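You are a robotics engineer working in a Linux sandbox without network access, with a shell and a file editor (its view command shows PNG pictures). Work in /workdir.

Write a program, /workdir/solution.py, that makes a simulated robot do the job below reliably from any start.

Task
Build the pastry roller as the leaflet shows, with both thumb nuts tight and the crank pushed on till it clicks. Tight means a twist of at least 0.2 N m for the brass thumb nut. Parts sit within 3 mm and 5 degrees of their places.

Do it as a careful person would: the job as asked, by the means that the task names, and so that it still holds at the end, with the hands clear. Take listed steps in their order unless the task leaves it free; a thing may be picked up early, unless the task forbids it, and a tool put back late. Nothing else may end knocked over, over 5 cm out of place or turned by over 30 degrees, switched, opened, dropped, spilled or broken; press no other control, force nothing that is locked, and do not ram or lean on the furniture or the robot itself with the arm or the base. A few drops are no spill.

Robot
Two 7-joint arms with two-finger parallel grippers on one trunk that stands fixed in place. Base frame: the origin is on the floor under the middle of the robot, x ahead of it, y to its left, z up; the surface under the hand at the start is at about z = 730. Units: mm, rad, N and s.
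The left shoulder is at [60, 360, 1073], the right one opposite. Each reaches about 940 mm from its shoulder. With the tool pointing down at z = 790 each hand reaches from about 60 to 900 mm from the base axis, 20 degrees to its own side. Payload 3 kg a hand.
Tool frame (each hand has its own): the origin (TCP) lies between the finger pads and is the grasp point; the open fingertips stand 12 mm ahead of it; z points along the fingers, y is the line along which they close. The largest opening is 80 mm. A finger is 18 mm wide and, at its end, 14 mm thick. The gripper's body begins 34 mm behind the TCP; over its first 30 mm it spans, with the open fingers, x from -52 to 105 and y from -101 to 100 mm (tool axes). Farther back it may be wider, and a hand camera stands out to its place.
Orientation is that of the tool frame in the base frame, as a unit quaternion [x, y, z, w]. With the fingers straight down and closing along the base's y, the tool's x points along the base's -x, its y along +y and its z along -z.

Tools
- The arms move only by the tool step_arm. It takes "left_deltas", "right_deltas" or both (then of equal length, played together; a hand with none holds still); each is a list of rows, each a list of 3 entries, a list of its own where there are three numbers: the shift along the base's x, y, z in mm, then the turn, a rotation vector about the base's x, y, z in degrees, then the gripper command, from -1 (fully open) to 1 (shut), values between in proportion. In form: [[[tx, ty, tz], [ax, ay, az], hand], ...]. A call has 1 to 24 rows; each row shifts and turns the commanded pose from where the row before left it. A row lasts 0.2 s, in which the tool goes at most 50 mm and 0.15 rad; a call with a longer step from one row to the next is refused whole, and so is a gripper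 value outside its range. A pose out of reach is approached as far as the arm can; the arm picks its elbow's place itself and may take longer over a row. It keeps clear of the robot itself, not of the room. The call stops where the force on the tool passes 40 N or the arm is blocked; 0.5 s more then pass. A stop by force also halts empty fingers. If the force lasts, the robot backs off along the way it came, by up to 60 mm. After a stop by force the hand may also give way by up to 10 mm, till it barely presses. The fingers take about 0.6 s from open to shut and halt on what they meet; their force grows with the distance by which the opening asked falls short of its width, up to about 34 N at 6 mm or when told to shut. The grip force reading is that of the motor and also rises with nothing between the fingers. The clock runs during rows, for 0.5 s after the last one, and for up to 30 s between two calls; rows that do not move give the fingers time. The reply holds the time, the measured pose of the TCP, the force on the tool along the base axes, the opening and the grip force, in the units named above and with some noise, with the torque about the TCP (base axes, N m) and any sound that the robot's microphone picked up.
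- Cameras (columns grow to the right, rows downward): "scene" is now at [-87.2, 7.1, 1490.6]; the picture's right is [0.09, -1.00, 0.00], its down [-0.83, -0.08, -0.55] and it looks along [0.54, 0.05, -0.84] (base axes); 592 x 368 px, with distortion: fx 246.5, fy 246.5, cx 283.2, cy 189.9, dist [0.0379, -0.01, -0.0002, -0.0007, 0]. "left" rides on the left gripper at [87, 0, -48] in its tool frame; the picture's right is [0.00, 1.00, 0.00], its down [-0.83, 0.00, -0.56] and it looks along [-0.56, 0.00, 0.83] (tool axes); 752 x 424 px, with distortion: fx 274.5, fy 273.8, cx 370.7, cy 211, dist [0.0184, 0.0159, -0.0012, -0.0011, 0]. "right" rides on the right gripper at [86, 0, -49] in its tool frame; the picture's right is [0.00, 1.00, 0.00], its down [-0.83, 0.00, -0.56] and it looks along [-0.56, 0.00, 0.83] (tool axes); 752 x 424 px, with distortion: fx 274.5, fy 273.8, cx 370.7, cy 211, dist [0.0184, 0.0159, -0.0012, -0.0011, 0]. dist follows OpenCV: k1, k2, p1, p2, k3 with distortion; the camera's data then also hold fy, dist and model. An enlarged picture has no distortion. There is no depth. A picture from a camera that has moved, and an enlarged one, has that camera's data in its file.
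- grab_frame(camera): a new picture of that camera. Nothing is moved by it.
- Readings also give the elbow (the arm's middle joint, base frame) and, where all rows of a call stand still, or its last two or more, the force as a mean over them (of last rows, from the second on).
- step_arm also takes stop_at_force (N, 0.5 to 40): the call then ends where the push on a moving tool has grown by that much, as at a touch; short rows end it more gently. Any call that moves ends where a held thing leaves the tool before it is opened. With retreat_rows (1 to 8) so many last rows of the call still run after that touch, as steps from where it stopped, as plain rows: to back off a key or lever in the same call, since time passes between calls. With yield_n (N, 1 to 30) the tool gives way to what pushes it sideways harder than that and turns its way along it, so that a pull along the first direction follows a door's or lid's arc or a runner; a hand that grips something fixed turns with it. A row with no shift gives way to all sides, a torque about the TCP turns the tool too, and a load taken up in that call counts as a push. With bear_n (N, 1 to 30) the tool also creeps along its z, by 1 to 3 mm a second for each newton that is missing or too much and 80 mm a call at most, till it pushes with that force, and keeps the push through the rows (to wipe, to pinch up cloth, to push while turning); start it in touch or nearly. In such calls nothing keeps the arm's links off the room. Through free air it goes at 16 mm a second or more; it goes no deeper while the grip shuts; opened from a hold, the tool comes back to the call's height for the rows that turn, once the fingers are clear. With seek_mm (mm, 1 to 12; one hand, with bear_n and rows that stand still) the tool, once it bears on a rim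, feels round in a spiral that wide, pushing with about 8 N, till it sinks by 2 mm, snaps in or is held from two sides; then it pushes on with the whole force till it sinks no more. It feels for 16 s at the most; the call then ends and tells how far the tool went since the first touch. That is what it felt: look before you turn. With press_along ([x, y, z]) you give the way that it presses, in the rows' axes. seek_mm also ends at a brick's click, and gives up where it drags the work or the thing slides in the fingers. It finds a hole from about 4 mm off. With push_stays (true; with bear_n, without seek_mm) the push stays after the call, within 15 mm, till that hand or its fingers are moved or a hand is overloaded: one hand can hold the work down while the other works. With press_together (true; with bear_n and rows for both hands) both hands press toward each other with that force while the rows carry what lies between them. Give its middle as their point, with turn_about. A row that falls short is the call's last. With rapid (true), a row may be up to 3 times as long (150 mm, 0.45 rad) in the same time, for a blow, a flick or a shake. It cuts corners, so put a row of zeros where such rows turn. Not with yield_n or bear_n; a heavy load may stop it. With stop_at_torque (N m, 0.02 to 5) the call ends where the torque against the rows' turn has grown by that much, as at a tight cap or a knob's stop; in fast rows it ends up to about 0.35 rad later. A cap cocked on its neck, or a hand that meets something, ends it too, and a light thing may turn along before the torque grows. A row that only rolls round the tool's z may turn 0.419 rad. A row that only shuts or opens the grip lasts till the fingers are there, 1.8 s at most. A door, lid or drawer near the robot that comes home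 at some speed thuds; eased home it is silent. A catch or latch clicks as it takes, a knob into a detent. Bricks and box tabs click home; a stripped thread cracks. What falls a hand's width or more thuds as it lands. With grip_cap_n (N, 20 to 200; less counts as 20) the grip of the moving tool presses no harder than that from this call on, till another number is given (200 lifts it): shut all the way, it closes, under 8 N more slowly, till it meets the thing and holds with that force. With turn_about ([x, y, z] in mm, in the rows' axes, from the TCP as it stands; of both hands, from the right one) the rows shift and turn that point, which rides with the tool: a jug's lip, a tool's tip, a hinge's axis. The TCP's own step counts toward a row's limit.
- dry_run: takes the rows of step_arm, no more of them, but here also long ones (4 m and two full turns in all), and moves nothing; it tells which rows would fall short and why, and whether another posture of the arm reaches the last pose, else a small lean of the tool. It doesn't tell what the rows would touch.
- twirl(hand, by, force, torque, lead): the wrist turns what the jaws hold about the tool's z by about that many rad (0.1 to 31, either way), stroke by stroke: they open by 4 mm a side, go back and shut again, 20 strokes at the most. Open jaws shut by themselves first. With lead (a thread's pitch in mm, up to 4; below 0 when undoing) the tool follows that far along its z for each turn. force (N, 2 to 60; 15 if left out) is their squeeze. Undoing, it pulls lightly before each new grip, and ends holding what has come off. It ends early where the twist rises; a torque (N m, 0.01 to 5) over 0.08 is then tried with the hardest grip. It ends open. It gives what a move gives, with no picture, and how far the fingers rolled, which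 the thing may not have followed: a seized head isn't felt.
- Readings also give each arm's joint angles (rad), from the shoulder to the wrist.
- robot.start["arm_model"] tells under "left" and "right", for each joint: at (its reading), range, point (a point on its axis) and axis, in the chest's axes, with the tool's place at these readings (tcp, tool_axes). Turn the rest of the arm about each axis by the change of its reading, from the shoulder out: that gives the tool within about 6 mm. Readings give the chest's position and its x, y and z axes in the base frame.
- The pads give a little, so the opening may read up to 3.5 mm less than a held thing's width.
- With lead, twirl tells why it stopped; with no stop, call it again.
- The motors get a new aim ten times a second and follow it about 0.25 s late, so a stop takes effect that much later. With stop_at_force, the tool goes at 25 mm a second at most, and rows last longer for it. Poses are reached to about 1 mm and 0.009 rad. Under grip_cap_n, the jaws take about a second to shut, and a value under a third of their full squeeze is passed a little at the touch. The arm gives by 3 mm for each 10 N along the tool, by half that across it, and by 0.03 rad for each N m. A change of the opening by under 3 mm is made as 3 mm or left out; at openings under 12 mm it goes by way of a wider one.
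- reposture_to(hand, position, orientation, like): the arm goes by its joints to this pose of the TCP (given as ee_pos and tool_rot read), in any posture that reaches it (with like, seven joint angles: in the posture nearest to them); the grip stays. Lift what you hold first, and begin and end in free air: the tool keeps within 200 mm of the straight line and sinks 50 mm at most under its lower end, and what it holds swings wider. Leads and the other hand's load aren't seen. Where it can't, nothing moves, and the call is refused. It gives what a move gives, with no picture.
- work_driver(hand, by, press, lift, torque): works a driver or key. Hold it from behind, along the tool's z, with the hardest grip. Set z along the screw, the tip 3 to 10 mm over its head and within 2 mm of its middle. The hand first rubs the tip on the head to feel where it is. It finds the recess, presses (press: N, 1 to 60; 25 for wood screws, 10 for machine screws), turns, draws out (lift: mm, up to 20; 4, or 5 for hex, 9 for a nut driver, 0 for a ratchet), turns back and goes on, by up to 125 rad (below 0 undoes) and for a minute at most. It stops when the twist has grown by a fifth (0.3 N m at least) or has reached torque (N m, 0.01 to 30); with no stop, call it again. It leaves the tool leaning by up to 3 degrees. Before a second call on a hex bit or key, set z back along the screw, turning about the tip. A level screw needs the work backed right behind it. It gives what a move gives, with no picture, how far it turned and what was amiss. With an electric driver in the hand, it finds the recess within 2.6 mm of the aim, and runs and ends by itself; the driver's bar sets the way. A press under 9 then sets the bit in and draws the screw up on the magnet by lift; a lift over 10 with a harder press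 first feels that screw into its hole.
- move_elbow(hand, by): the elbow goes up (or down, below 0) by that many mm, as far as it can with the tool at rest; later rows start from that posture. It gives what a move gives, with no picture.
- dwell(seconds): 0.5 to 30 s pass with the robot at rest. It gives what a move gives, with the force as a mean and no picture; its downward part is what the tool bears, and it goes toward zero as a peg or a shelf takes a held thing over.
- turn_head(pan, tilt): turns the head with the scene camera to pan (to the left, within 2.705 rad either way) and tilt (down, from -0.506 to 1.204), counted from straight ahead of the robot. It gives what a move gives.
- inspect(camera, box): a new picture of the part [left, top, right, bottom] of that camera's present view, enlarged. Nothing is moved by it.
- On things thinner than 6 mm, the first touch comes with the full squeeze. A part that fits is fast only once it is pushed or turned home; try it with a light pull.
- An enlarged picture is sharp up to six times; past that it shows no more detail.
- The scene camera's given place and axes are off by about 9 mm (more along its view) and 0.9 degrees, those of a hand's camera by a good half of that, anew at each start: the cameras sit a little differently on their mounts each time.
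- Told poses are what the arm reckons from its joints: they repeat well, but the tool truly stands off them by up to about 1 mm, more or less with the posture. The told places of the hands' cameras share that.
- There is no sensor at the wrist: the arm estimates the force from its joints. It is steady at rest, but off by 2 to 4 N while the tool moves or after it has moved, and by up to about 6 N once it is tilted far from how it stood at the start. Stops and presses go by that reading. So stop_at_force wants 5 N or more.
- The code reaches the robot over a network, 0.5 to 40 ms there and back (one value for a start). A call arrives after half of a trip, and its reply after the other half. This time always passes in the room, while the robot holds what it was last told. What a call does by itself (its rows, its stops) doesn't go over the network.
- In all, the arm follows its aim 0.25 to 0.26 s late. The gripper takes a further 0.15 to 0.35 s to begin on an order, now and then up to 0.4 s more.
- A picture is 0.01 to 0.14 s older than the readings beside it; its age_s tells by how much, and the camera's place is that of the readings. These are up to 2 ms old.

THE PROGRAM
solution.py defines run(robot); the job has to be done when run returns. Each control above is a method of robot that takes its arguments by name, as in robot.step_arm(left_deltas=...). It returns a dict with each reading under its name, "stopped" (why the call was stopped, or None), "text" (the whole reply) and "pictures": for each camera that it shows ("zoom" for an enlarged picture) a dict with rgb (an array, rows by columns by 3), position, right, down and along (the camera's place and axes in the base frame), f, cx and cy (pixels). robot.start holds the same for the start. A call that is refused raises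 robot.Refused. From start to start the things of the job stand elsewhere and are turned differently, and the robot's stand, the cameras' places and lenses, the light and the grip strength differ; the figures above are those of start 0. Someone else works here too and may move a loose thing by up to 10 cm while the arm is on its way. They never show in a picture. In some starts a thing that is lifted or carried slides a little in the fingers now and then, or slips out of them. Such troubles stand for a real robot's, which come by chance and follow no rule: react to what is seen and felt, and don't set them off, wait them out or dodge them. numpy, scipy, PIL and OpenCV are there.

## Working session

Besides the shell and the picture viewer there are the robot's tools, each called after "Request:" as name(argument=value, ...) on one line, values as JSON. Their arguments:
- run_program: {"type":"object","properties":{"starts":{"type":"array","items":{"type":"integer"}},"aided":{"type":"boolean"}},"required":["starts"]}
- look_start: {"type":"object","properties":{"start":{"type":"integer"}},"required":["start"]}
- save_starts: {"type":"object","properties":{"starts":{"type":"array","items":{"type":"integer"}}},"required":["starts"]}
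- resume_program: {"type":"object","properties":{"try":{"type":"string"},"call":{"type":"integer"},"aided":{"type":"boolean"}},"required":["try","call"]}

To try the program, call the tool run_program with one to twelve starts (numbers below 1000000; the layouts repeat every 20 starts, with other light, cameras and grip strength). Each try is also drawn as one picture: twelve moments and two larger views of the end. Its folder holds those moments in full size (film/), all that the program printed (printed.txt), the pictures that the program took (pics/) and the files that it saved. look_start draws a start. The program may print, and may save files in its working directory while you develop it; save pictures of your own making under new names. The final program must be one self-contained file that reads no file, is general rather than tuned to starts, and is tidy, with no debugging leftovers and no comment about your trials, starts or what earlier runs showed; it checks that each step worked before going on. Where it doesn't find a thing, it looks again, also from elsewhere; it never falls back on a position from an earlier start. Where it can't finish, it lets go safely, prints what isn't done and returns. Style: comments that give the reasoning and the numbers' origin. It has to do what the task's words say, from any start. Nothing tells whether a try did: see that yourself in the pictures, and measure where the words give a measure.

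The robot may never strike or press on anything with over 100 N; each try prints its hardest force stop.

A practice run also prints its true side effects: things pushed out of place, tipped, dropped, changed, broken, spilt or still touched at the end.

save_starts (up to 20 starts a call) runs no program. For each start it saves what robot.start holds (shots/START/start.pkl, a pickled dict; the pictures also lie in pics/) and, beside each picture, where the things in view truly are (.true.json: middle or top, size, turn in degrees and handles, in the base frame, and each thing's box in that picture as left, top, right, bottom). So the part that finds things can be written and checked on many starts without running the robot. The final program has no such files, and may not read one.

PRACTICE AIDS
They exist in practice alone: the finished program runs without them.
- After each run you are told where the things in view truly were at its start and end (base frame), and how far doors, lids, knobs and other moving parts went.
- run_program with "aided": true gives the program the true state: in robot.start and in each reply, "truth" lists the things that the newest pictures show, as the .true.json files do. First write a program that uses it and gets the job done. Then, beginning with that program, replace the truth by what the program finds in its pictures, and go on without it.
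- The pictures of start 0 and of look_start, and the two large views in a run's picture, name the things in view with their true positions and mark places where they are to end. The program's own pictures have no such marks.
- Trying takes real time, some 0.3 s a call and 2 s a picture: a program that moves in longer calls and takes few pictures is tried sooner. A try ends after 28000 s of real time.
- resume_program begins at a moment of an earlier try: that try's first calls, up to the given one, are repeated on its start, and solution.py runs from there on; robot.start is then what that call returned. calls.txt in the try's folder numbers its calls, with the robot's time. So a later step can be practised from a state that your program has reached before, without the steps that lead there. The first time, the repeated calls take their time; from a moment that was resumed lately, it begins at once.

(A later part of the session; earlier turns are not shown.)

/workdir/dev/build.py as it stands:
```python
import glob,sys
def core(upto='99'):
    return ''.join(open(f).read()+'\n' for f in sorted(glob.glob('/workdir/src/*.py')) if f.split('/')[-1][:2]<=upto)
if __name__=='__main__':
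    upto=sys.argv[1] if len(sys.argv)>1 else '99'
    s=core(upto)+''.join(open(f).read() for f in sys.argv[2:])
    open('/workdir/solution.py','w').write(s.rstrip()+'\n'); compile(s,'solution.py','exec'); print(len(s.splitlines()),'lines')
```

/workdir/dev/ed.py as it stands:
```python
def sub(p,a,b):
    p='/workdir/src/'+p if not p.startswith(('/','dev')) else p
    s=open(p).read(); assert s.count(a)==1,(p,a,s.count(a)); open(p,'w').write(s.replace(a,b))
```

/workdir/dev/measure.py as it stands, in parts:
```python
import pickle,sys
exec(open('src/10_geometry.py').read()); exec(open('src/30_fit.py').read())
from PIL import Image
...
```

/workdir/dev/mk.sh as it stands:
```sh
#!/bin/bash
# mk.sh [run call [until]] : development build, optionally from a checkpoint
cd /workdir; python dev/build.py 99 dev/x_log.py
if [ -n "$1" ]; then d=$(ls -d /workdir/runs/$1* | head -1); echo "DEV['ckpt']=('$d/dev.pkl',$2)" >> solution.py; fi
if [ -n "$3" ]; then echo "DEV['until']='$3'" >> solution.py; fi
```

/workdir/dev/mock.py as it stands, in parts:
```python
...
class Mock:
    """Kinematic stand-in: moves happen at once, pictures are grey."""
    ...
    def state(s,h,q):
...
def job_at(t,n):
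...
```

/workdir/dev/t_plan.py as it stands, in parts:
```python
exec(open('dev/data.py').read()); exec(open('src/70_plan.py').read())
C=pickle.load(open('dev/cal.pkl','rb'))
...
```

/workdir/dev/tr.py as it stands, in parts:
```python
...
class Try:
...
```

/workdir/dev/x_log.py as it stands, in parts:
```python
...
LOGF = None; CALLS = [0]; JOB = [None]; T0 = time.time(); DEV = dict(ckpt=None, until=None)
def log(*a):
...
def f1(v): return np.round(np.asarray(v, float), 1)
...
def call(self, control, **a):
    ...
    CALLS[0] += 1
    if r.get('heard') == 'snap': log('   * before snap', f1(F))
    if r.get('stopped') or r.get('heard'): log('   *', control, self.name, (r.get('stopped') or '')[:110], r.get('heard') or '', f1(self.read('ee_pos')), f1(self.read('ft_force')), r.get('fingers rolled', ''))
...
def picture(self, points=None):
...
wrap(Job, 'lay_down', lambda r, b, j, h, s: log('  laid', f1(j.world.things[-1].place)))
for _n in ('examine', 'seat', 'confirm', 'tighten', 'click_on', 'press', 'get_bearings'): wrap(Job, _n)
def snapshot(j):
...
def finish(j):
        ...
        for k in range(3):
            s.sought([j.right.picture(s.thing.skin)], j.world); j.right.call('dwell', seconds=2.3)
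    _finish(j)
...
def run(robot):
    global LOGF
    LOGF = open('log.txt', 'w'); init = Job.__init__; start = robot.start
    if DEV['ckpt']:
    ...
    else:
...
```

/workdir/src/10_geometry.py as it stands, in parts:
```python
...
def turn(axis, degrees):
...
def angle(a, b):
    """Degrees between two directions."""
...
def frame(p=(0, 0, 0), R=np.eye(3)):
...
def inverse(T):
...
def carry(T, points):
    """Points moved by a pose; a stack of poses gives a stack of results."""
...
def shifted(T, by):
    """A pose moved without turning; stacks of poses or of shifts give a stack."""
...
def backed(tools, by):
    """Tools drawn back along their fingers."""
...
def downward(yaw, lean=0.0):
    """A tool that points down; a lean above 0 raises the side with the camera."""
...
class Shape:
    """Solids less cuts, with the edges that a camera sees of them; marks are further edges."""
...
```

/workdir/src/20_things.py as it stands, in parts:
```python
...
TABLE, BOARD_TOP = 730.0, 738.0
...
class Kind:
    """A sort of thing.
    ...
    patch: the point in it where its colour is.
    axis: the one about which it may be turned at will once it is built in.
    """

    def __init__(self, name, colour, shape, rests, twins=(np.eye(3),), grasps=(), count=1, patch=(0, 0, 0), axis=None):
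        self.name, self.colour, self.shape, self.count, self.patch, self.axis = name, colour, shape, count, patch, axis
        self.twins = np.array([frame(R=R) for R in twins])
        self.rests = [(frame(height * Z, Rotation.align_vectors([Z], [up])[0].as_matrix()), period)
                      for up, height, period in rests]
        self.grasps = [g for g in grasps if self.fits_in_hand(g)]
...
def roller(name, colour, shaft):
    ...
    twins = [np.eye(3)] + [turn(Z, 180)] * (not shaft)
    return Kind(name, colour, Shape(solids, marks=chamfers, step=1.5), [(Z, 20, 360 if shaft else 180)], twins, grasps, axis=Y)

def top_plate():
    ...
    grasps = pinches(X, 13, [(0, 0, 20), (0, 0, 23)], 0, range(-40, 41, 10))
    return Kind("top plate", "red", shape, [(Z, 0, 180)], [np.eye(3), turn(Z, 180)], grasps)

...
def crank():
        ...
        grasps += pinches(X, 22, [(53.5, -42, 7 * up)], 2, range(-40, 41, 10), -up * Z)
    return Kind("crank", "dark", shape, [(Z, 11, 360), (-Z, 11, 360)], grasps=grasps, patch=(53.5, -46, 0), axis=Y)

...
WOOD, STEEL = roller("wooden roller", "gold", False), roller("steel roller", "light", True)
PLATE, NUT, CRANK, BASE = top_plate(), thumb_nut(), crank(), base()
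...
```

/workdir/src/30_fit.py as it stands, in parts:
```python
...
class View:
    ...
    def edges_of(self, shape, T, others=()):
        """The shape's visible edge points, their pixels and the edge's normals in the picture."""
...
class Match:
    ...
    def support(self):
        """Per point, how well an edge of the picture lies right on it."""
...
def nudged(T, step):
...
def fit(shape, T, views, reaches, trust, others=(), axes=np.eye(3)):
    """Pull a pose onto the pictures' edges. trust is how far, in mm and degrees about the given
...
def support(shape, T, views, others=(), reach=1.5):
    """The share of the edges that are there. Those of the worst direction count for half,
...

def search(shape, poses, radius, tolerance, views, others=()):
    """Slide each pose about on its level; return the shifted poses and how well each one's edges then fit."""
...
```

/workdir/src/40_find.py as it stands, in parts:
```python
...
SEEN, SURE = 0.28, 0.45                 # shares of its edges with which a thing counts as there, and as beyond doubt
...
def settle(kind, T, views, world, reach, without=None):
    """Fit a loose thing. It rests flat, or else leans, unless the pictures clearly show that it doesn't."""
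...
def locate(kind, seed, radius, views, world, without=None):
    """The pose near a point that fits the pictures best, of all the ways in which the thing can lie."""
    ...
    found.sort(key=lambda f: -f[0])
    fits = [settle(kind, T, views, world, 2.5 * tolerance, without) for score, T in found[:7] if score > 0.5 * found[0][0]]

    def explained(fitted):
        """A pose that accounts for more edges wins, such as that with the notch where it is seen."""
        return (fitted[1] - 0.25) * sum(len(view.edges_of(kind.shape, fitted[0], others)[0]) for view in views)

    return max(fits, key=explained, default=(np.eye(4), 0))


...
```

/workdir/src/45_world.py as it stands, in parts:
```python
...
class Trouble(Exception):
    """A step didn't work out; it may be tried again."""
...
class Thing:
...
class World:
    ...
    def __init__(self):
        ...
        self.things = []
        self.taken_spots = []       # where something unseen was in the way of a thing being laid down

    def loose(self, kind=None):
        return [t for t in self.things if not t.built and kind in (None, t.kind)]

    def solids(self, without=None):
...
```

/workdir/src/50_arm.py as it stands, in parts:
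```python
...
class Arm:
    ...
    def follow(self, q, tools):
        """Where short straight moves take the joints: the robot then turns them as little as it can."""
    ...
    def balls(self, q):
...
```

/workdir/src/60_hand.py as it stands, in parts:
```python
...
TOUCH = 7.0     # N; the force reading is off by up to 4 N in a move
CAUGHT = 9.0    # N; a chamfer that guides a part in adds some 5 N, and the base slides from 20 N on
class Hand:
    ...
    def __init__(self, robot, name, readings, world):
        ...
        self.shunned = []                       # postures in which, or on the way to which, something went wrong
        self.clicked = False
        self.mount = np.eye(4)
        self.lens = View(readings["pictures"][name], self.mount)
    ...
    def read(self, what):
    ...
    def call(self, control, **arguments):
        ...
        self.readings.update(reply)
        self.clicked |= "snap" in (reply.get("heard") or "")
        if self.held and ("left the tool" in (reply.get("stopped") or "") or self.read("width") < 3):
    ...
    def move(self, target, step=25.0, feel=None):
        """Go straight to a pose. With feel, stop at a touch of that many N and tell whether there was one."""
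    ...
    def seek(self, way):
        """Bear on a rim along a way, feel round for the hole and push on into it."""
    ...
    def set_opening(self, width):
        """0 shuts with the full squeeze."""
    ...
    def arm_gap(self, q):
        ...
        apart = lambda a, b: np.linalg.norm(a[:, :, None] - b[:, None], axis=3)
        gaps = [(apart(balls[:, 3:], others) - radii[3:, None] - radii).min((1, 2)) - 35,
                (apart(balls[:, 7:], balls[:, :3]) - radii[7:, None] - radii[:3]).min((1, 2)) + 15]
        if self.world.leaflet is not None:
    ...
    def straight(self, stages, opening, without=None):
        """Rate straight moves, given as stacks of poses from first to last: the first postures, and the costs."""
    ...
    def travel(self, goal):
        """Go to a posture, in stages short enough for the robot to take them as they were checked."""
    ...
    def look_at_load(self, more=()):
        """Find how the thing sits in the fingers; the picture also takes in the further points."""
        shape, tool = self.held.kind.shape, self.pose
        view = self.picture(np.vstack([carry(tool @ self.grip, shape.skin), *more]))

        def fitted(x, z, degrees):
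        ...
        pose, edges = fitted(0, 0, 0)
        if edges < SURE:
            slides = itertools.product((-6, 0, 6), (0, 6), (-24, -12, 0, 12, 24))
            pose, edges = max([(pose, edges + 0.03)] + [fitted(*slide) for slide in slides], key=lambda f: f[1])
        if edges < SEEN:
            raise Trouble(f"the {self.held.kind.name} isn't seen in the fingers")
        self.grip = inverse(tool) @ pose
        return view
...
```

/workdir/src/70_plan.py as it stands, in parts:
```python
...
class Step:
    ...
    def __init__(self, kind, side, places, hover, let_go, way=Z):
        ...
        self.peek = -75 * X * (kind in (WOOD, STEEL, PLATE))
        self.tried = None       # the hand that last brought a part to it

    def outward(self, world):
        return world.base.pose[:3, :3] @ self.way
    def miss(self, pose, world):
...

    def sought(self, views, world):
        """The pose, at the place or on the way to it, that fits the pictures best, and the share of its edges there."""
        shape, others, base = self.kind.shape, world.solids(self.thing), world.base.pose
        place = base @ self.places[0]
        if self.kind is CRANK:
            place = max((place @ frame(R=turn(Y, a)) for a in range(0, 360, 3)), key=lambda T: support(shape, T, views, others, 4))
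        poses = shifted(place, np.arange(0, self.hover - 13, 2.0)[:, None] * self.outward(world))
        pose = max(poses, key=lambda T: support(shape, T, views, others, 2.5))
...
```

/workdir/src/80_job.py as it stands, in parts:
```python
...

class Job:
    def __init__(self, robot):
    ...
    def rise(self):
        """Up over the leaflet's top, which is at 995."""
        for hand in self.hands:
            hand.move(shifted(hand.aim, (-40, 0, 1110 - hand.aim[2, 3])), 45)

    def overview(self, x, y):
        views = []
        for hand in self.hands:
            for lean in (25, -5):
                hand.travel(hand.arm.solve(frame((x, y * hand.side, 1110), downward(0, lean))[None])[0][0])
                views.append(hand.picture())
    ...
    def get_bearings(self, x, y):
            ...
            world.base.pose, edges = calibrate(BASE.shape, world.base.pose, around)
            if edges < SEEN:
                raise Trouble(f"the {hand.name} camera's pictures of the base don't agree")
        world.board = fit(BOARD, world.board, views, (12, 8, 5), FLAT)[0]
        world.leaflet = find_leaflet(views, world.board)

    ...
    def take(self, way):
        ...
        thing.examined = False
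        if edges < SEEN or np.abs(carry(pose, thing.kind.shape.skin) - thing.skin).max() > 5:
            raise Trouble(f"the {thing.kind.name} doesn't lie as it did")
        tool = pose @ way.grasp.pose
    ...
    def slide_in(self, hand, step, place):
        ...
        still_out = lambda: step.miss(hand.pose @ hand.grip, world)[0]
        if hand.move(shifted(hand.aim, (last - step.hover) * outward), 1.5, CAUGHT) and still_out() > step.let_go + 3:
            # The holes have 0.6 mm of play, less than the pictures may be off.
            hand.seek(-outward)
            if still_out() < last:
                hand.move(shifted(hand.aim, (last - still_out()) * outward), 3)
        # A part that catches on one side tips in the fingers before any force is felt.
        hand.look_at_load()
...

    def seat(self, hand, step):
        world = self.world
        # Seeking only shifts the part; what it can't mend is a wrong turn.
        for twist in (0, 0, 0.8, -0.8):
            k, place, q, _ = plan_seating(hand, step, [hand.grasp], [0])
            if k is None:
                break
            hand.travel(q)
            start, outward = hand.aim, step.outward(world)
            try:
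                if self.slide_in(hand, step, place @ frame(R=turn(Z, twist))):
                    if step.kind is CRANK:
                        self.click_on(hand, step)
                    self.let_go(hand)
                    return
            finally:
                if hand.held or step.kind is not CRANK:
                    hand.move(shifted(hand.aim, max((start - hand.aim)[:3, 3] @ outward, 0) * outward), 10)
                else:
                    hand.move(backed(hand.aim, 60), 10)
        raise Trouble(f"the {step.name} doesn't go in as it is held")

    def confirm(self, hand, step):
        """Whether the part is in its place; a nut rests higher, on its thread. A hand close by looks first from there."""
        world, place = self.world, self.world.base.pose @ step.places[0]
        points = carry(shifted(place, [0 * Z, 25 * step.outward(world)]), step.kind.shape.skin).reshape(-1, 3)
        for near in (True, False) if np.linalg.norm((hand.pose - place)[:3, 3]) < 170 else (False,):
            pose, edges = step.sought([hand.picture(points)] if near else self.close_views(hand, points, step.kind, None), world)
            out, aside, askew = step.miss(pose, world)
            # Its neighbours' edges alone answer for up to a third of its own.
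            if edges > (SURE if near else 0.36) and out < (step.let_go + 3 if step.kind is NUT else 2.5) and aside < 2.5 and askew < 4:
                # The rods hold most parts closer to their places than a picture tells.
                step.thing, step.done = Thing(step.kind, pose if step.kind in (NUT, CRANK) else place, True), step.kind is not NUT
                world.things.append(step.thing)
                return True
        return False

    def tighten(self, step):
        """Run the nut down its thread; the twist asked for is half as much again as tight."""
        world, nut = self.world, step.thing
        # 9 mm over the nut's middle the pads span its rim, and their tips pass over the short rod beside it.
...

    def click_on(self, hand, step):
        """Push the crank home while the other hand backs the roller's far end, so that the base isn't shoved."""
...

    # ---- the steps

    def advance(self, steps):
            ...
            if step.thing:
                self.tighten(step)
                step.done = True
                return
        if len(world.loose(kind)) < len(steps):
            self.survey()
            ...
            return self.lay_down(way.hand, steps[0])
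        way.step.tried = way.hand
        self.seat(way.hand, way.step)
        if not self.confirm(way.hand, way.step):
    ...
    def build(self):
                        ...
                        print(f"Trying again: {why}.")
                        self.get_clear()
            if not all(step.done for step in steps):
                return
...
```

```bash
cd /workdir && cp -r src /tmp/src_026 && python - <<'E'
exec(open('dev/ed.py').read())
# --- kinds: how clearly each shows
sub('20_things.py','''    axis: the one about which it may be turned at will once it is built in.
    """

    def __init__(self, name, colour, shape, rests, twins=(np.eye(3),), grasps=(), count=1, patch=(0, 0, 0), axis=None):
        self.name, self.colour, self.shape, self.count, self.patch, self.axis = name, colour, shape, count, patch, axis
''','''    axis: the one about which it may be turned at will once it is built in.
    clear: the share of its edges that a close picture shows at the least; round and shiny parts show fewer.
    """

    def __init__(self, name, colour, shape, rests, twins=(np.eye(3),), grasps=(), count=1, patch=(0, 0, 0), axis=None, clear=0.55):
        self.name, self.colour, self.shape, self.count = name, colour, shape, count
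        self.patch, self.axis, self.clear = patch, axis, clear
''')
sub('20_things.py','''    return Kind(name, colour, Shape(solids, marks=chamfers, step=1.5), [(Z, 20, 360 if shaft else 180)], twins, grasps, axis=Y)''',
'''    rests = [(Z, 20, 360 if shaft else 180)]
    return Kind(name, colour, Shape(solids, marks=chamfers, step=1.5), rests, twins, grasps, axis=Y, clear=0.4 if shaft else 0.48)''')
sub('20_things.py','''[np.eye(3), turn(Z, 180)], grasps)''','''[np.eye(3), turn(Z, 180)], grasps, clear=0.5)''')
sub('20_things.py','''patch=(53.5, -46, 0), axis=Y)''','''patch=(53.5, -46, 0), axis=Y, clear=0.43)''')

# --- locate: second chances
sub('40_find.py','''    return max(fits, key=explained, default=(np.eye(4), 0))
''','''    pose, edges = max(fits, key=explained, default=(np.eye(4), 0))
    if 0.2 < edges < kind.clear:
        # A shadow or a highlight that runs beside an edge may have caught the fit.
        fits += [settle(kind, shifted(pose, 4 * way), views, world, 3, without) for way in (X, -X, Y, -Y)]
    return max(fits, key=explained, default=(pose, edges))
''')

sub('45_world.py','''        self.taken_spots = []       # where something unseen was in the way of a thing being laid down
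''','''        self.taken_spots = []       # where something unseen was in the way of a thing being laid down
        self.doubts = []            # where a close look showed a thing only poorly
        self.clicked = False        # whether the crank's catch has been heard
''')

# --- hand
sub('60_hand.py','''        self.clicked = False
''','')
sub('60_hand.py','''self.clicked |= "snap"''','''self.world.clicked |= "snap"''')
sub('60_hand.py','''        gaps = [(apart(balls[:, 3:], others) - radii[3:, None] - radii).min((1, 2)) - 35,
''','''        # The robot wants room between its arms; the balls round the two flat hands have that to spare.
        spare = np.full((len(radii) - 3, len(radii)), 35)
        spare[-1, -1] = 0
        gaps = [(apart(balls[:, 3:], others) - radii[3:, None] - radii - spare).min((1, 2)),
''')
sub('60_hand.py','''        shape, tool = self.held.kind.shape, self.pose
        view =''','''        kind, shape, tool = self.held.kind, self.held.kind.shape, self.pose
        view =''')
sub('60_hand.py','''        if edges < SURE:
            slides = itertools.product((-6, 0, 6), (0, 6), (-24, -12, 0, 12, 24))
            pose, edges = max([(pose, edges + 0.03)] + [fitted(*slide) for slide in slides], key=lambda f: f[1])
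        if edges < SEEN:
            raise Trouble(f"the {self.held.kind.name} isn't seen in the fingers")
''','''        if edges < kind.clear + 0.08:
            slides = itertools.product((-14, -7, 0, 7, 14), (-6, 0, 6), (-36, -24, -12, 0, 12, 24, 36))
            pose, edges = max([(pose, edges + 0.03)] + [fitted(*slide) for slide in slides], key=lambda f: f[1])
        if edges < 0.9 * kind.clear:
            raise Trouble(f"the {kind.name} isn't seen clearly in the fingers")
''')

# --- steps
sub('70_plan.py','''        self.tried = None       # the hand that last brought a part to it
''','''        self.tried = None       # the hand that last brought a part to it
        self.loose_fit = kind in (NUT, CRANK)       # these rest short of their places till they are made fast
''')
sub('70_plan.py','''    def sought(self, views, world):
        """The pose, at the place or on the way to it, that fits the pictures best, and the share of its edges there."""
        shape, others, base = self.kind.shape, world.solids(self.thing), world.base.pose
        place = base @ self.places[0]
        if self.kind is CRANK:
            place = max((place @ frame(R=turn(Y, a)) for a in range(0, 360, 3)), key=lambda T: support(shape, T, views, others, 4))
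''','''    def swings(self, world):
        """The poses that the part can have at its place; only the crank has more than one."""
        turns = range(0, 360, 3) if self.kind is CRANK else [0]
        return world.base.pose @ self.places[0] @ np.array([frame(R=turn(Y, degrees)) for degrees in turns])

    def region(self, world):
        """Points that span the room in which the part may be, at its place or on the last 25 mm to it."""
        swings = self.swings(world)[::10]
        return carry(np.vstack([swings, shifted(swings, 25 * self.outward(world))]), self.kind.shape.skin).reshape(-1, 3)

    def sought(self, views, world):
        """The pose, at the place or on the way to it, that fits the pictures best, and the share of its edges there."""
        shape, others, base = self.kind.shape, world.solids(self.thing), world.base.pose
        place = max(self.swings(world), key=lambda T: explained(shape, T, support(shape, T, views, others, 4), views, others))
''')
sub('30_fit.py','''def search(shape''','''def explained(shape, T, edges, views, others):
    """How many edge points a pose accounts for beyond the quarter that chance gives."""
    return (edges - 0.25) * sum(len(view.edges_of(shape, T, others)[0]) for view in views)


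def search(shape''')
sub('40_find.py','''    def explained(fitted):
        """A pose that accounts for more edges wins, such as that with the notch where it is seen."""
        return (fitted[1] - 0.25) * sum(len(view.edges_of(kind.shape, fitted[0], others)[0]) for view in views)

    pose, edges = max(fits, key=explained,''','''    # The pose that accounts for most edges wins, such as that with the notch where it is seen.
    merit = lambda fitted: explained(kind.shape, *fitted, views, others)
    pose, edges = max(fits, key=merit,''')
sub('40_find.py','''found[0][0]]

    # The pose''','''found[0][0]]
    # The pose''')
sub('40_find.py','''max(fits, key=explained, default=(pose''','''max(fits, key=merit, default=(pose''')

# --- job
sub('80_job.py','''        if edges < SEEN:
            world.things.remove(thing)
            raise Trouble(f"the {kind.name} isn't where it was")
''','''        # A thing that has been shifted still fits in part, so a poor fit is believed only the second time.
        again = any(np.linalg.norm(pose[:3, 3] - doubt) < 5 for doubt in world.doubts)
        if edges < (SEEN if again else kind.clear):
            world.doubts.append(pose[:3, 3])
            world.things.remove(thing)
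            raise Trouble(f"the {kind.name} isn't seen clearly where it was")
''')
sub('80_job.py','''        if edges < SEEN or np.abs(carry(pose, thing.kind.shape.skin) - thing.skin).max() > 5:
            raise''','''        if edges < 0.7 * thing.kind.clear or np.abs(carry(pose, thing.kind.shape.skin) - thing.skin).max() > 5:
            world.things.remove(thing)
            hand.shunned.append(way.posture)
            raise''')
sub('80_job.py','''        if hand.move(shifted(hand.aim, (last - step.hover) * outward), 1.5, CAUGHT) and still_out() > step.let_go + 3:
            # The holes have 0.6 mm of play, less than the pictures may be off.
            hand.seek(-outward)
            if still_out() < last:
                hand.move(shifted(hand.aim, (last - still_out()) * outward), 3)
''','''        to_go = step.hover - last
        for _ in range(2):      # it may catch on a long rod, and again on a short one
            if not hand.move(shifted(hand.aim, -to_go * outward), 1.5, CAUGHT) or still_out() < step.let_go + 3:
                break
            # The holes have 0.6 mm of play, less than the pictures may be off.
            before = still_out()
            hand.seek(-outward)
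            to_go = still_out() - last
            if to_go < 0:
                hand.move(shifted(hand.aim, -to_go * outward), 3)
            if still_out() < step.let_go + 3 or still_out() > before - 2:
                break
''')
s=open('src/80_job.py').read()
a=s.index('    def seat(self'); b=s.index('    def tighten(self')
s=s[:a]+'''    def seat(self, hand, step):
        world = self.world
        step.tried, world.clicked = hand, False
        # Seeking only shifts the part; what it can't mend is a wrong turn.
        for twist in (0, 0, 0.8, -0.8):
            k, place, q, _ = plan_seating(hand, step, [hand.grasp], [0])
            if k is None:
                break
            hand.travel(q)
            start, outward = hand.aim, step.outward(world)
            try:
                if self.slide_in(hand, step, place @ frame(R=turn(Z, twist))):
                    if step.kind is CRANK and HOLDING:
                        self.click_on(step)
                    self.let_go(hand)
                    return
            except Trouble:
                hand.shunned.append(q)
                raise
            finally:
                if hand.held or step.kind is not CRANK:
                    hand.move(shifted(hand.aim, max((start - hand.aim)[:3, 3] @ outward, 0) * outward), 10)
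                else:
                    hand.move(backed(hand.aim, 60), 10)
        raise Trouble(f"the {step.name} doesn't go in as it is held")

    def confirm(self, hand, step):
        """Whether the part is in its place, or on its rod or shaft. A hand close by looks first from there."""
        world, place, points = self.world, self.world.base.pose @ step.places[0], step.region(self.world)
        for near in (True, False) if np.linalg.norm((hand.pose - place)[:3, 3]) < 170 else (False,):
            pose, edges = step.sought([hand.picture(points)] if near else self.close_views(hand, points, step.kind, None), world)
            out, aside, askew = step.miss(pose, world)
            # Its neighbours' edges alone answer for up to a third of its own.
            if edges > (SURE if near else 0.36) and out < (step.let_go + 5 if step.loose_fit else 2.5) and aside < 2.5 and askew < 4:
                # The rods hold the other parts closer to their places than a picture tells.
                step.thing = Thing(step.kind, pose if step.loose_fit else place, True)
                step.done = not step.loose_fit or step.kind is CRANK and world.clicked and out < step.let_go
                world.things.append(step.thing)
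                return True
        return False

'''+s[b:]
a=s.index('    def click_on(self'); b=s.index('    # ---- the steps')
s=s[:a]+'''    def brace(self, hand, step, end):
        """Bring the shut fingers to 7 mm before a point on the steel roller's axis; leaning out, they meet it with their edge."""
        edge = lambda out: frame((0, end + out * hand.side, step.places[0, 2, 3]), downward(-90 * hand.side, -20))
        tools = self.world.base.pose @ np.array([edge(25), edge(7)]) @ frame((9, 0, -12))
        q, cost = hand.straight(tools[:, None], 0)
        if cost[0] == np.inf:
            raise Trouble(f"the {hand.name} hand can't get at the steel roller's end")
        hand.set_opening(0)
        hand.travel(q[0])
        hand.stays = True
        hand.move(tools[1], 5)

    def click_on(self, step):
        """Push the crank home while the left hand backs the roller's far end, so that the base isn't shoved."""
        left, right, inward = self.left, self.right, -step.outward(self.world)
        try:
            if right.held:
                right.stays = True
                right.move(shifted(right.aim, -2 * inward), 2)
            else:
                self.brace(right, step, carry(inverse(self.world.base.pose) @ step.thing.pose, -25 * Y)[1])
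            self.brace(left, step, 82.5)
            self.press({right: inward, left: -inward})
        finally:
            braced = [hand for hand in self.hands if hand.stays and not hand.held]
            left.stays = right.stays = False
            for hand in braced:
                hand.move(shifted(hand.aim, 20 * hand.side * inward), 5)

    def press(self, ways):
        """Close in from both sides by small steps, each time with the hand that pushes less, till it clicks."""
        idle = {hand: hand.read("ft_force") @ way for hand, way in ways.items()}
        pushes = lambda: {hand: idle[hand] - hand.read("ft_force") @ way for hand, way in ways.items()}
        try:
            for _ in range(55):
                weaker = min(ways, key=pushes().get)
                if self.world.clicked or pushes()[weaker] > 36:     # the robot itself stops at 40 N
                    break
                weaker.move(shifted(weaker.aim, 0.8 * ways[weaker]))
        finally:
            for _ in range(14):
                stronger = max(ways, key=pushes().get)
                if pushes()[stronger] < 4:
                    break
                stronger.move(shifted(stronger.aim, -1.2 * ways[stronger]))

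    def fasten(self, step):
        """Make a nut or the crank fast. Unless that is seen to have worked, the part is looked for anew."""
        try:
            if step.kind is NUT:
                self.tighten(step)
                step.done = True
            else:
                self.click_on(step)
        finally:
            if not step.done:
                self.world.things.remove(step.thing)
                step.thing = None
        if not step.done and not self.confirm(self.right, step):
            raise Trouble("the crank isn't seen on its shaft")

'''+s[b:]
open('src/80_job.py','w').write(s)
sub('80_job.py','''                self.tighten(step)
                step.done = True
                return
        if len''','''                return self.fasten(step)
        if len''')
sub('80_job.py','''        way.step.tried = way.hand
''','')
sub('80_job.py','''class Job:''','''HOLDING = True


class Job:''')
sub('80_job.py','''        self.get_clear()
        print("Not done''','''        for hand in self.hands:
            if hand.held:       # there was no way to a free spot, so it is set down on whatever is under it
                with contextlib.suppress(Trouble):
                    hand.move(shifted(hand.aim, (TABLE - hand.aim[2, 3]) * Z), 3, TOUCH)
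                    self.let_go(hand)
                    hand.move(shifted(hand.aim, 40 * Z), 10)
        self.get_clear()
        print("Not done''')
s=open('dev/x_log.py').read()
s=s.replace("'click_on', 'press',","'click_on', 'press', 'fasten', 'brace',")
s=s.replace("s.sought([j.right.picture(s.thing.skin)], j.world)","s.sought([j.right.picture(s.region(j.world))], j.world)")
s=s.replace("    LOGF = open('log.txt', 'w');","    global HOLDING; HOLDING = int(abs(robot.start['pictures']['scene']['position'][0])*10) % 3 == 0; print('HOLDING', HOLDING)\n    LOGF = open('log.txt', 'w');")
s=s.replace("    if r.get('heard') == 'snap'","    if JOB[0].left.stays and JOB[0].right.stays and control == 'step_arm': log('   press', self.name, f1(self.read('ee_pos')), f1(JOB[0].left.read('ft_force')), f1(JOB[0].right.read('ft_force')))\n    if r.get('heard') == 'snap'")
open('dev/x_log.py','w').write(s)
E
cat >> dev/mock.py <<'E'
def _step(s,left_deltas=None,right_deltas=None,**k):
    h=s.job.left if left_deltas else s.job.right; rows=left_deltas or right_deltas; T=h.pose
    for a,b,g in rows: T=nudged(T,np.r_[a,np.radians(b)])
    q=h.arm.follow(h.read('joint angles')[None],T[None])[0][0]
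    if s.verbose: print('  step',h.name,T[:3,3].round(1),k)
    return {**s.state(h,q),f'{h.name}_width':max(40*(1-g),20 if h.held else 0)}
Mock.step_arm=_step
E
cat > /tmp/t3.py <<'E'
exec(open('/workdir/dev/mock.py').read())
for name in ['026_start60','026_start59','026_start49','026_start57','026_start64','026_start58']:
    t=Try(name); n=sorted(t.D['ck'])[-2]; j=job_at(t,n); j.left.robot.verbose=False
    step=j.groups[-1][0]; w=j.world
    for x in w.loose(): w.things.remove(x)
    P=min(step.swings(w),key=lambda T:T[2,0]); step.thing=Thing(CRANK,shifted(P,4*step.outward(w)),True); w.things.append(step.thing)
    try: j.fasten(step)
    except Trouble as e: print(name,e)
    j.finish()
t=Try('026_start50'); w=t.world(707); st=leaflet_steps()[-1][0]
for n in (706,707,709):
    P,e=st.sought([t.view(n)],w); print(n,st.miss(P,w),e,angle(P[:3,0],-Z))
w=t.world(223); th=w.loose(STEEL)[0]; print(locate(STEEL,th.place,12,[t.view(221),t.view(223)],w,th))
E
OMP_NUM_THREADS=1 python /tmp/t3.py
```

```text
026_start60 the crank isn't seen on its shaft
Not done: crank.
026_start59 the crank isn't seen on its shaft
Not done: crank.
Not done: crank.
026_start57 the crank isn't seen on its shaft
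Not done: crank.
026_start64 the crank isn't seen on its shaft
Not done: crank.
026_start58 the crank isn't seen on its shaft
Not done: crank.
706 (np.float64(2.954877527007085), np.float64(0.5158971013243018), 0.3058788149432599) 0.5653003010280276 0.9027524951452022
707 (np.float64(3.0114857410052878), np.float64(0.52694746663041), 0.38946482906066676) 0.5388966835088598 0.9178157662444955
709 (np.float64(3.0656989253342886), np.float64(0.5402315911290323), 0.42290799446674604) 0.5356425099124061 0.829335288464117
(array([[  1.  ,  -0.  ,   0.  , 569.9 ],
       [  0.  ,   1.  ,  -0.  , 312.45],
       [  0.  ,   0.  ,   1.  , 758.  ],
       [  0.  ,   0.  ,   0.  ,   1.  ]]), np.float64(0.549876968167568))
```

```bash
cd /workdir && python - <<'E'
exec(open('dev/ed.py').read())
sub('80_job.py','''            # Its neighbours' edges alone answer for up to a third of its own.
            if edges > (SURE if near else 0.36) and out < (step.let_go + 5 if step.loose_fit else 2.5) and aside < 2.5 and askew < 4:
''','''            seen = edges > step.kind.clear * (1 if near else 0.9)
            if seen and out < (step.let_go + 5 if step.loose_fit else 2.5) and aside < 2.5 and askew < 4:
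''')
sub('80_job.py','''world.clicked and out < step.let_go
''','''world.clicked and out < 4.5
''')
E
OMP_NUM_THREADS=1 python /tmp/t3.py 2>&1 | head -12; bash dev/mk.sh
```

```text
026_start60 the crank isn't seen on its shaft
Not done: crank.
Not done: crank.
026_start49 the crank isn't seen on its shaft
Not done: crank.
026_start57 the crank isn't seen on its shaft
Not done: crank.
026_start64 the crank isn't seen on its shaft
Not done: crank.
026_start58 the crank isn't seen on its shaft
Not done: crank.
706 (np.float64(2.954877527007085), np.float64(0.5158971013243018), 0.3058788149432599) 0.5653003010280276 0.9027524951452022
1978 lines
```

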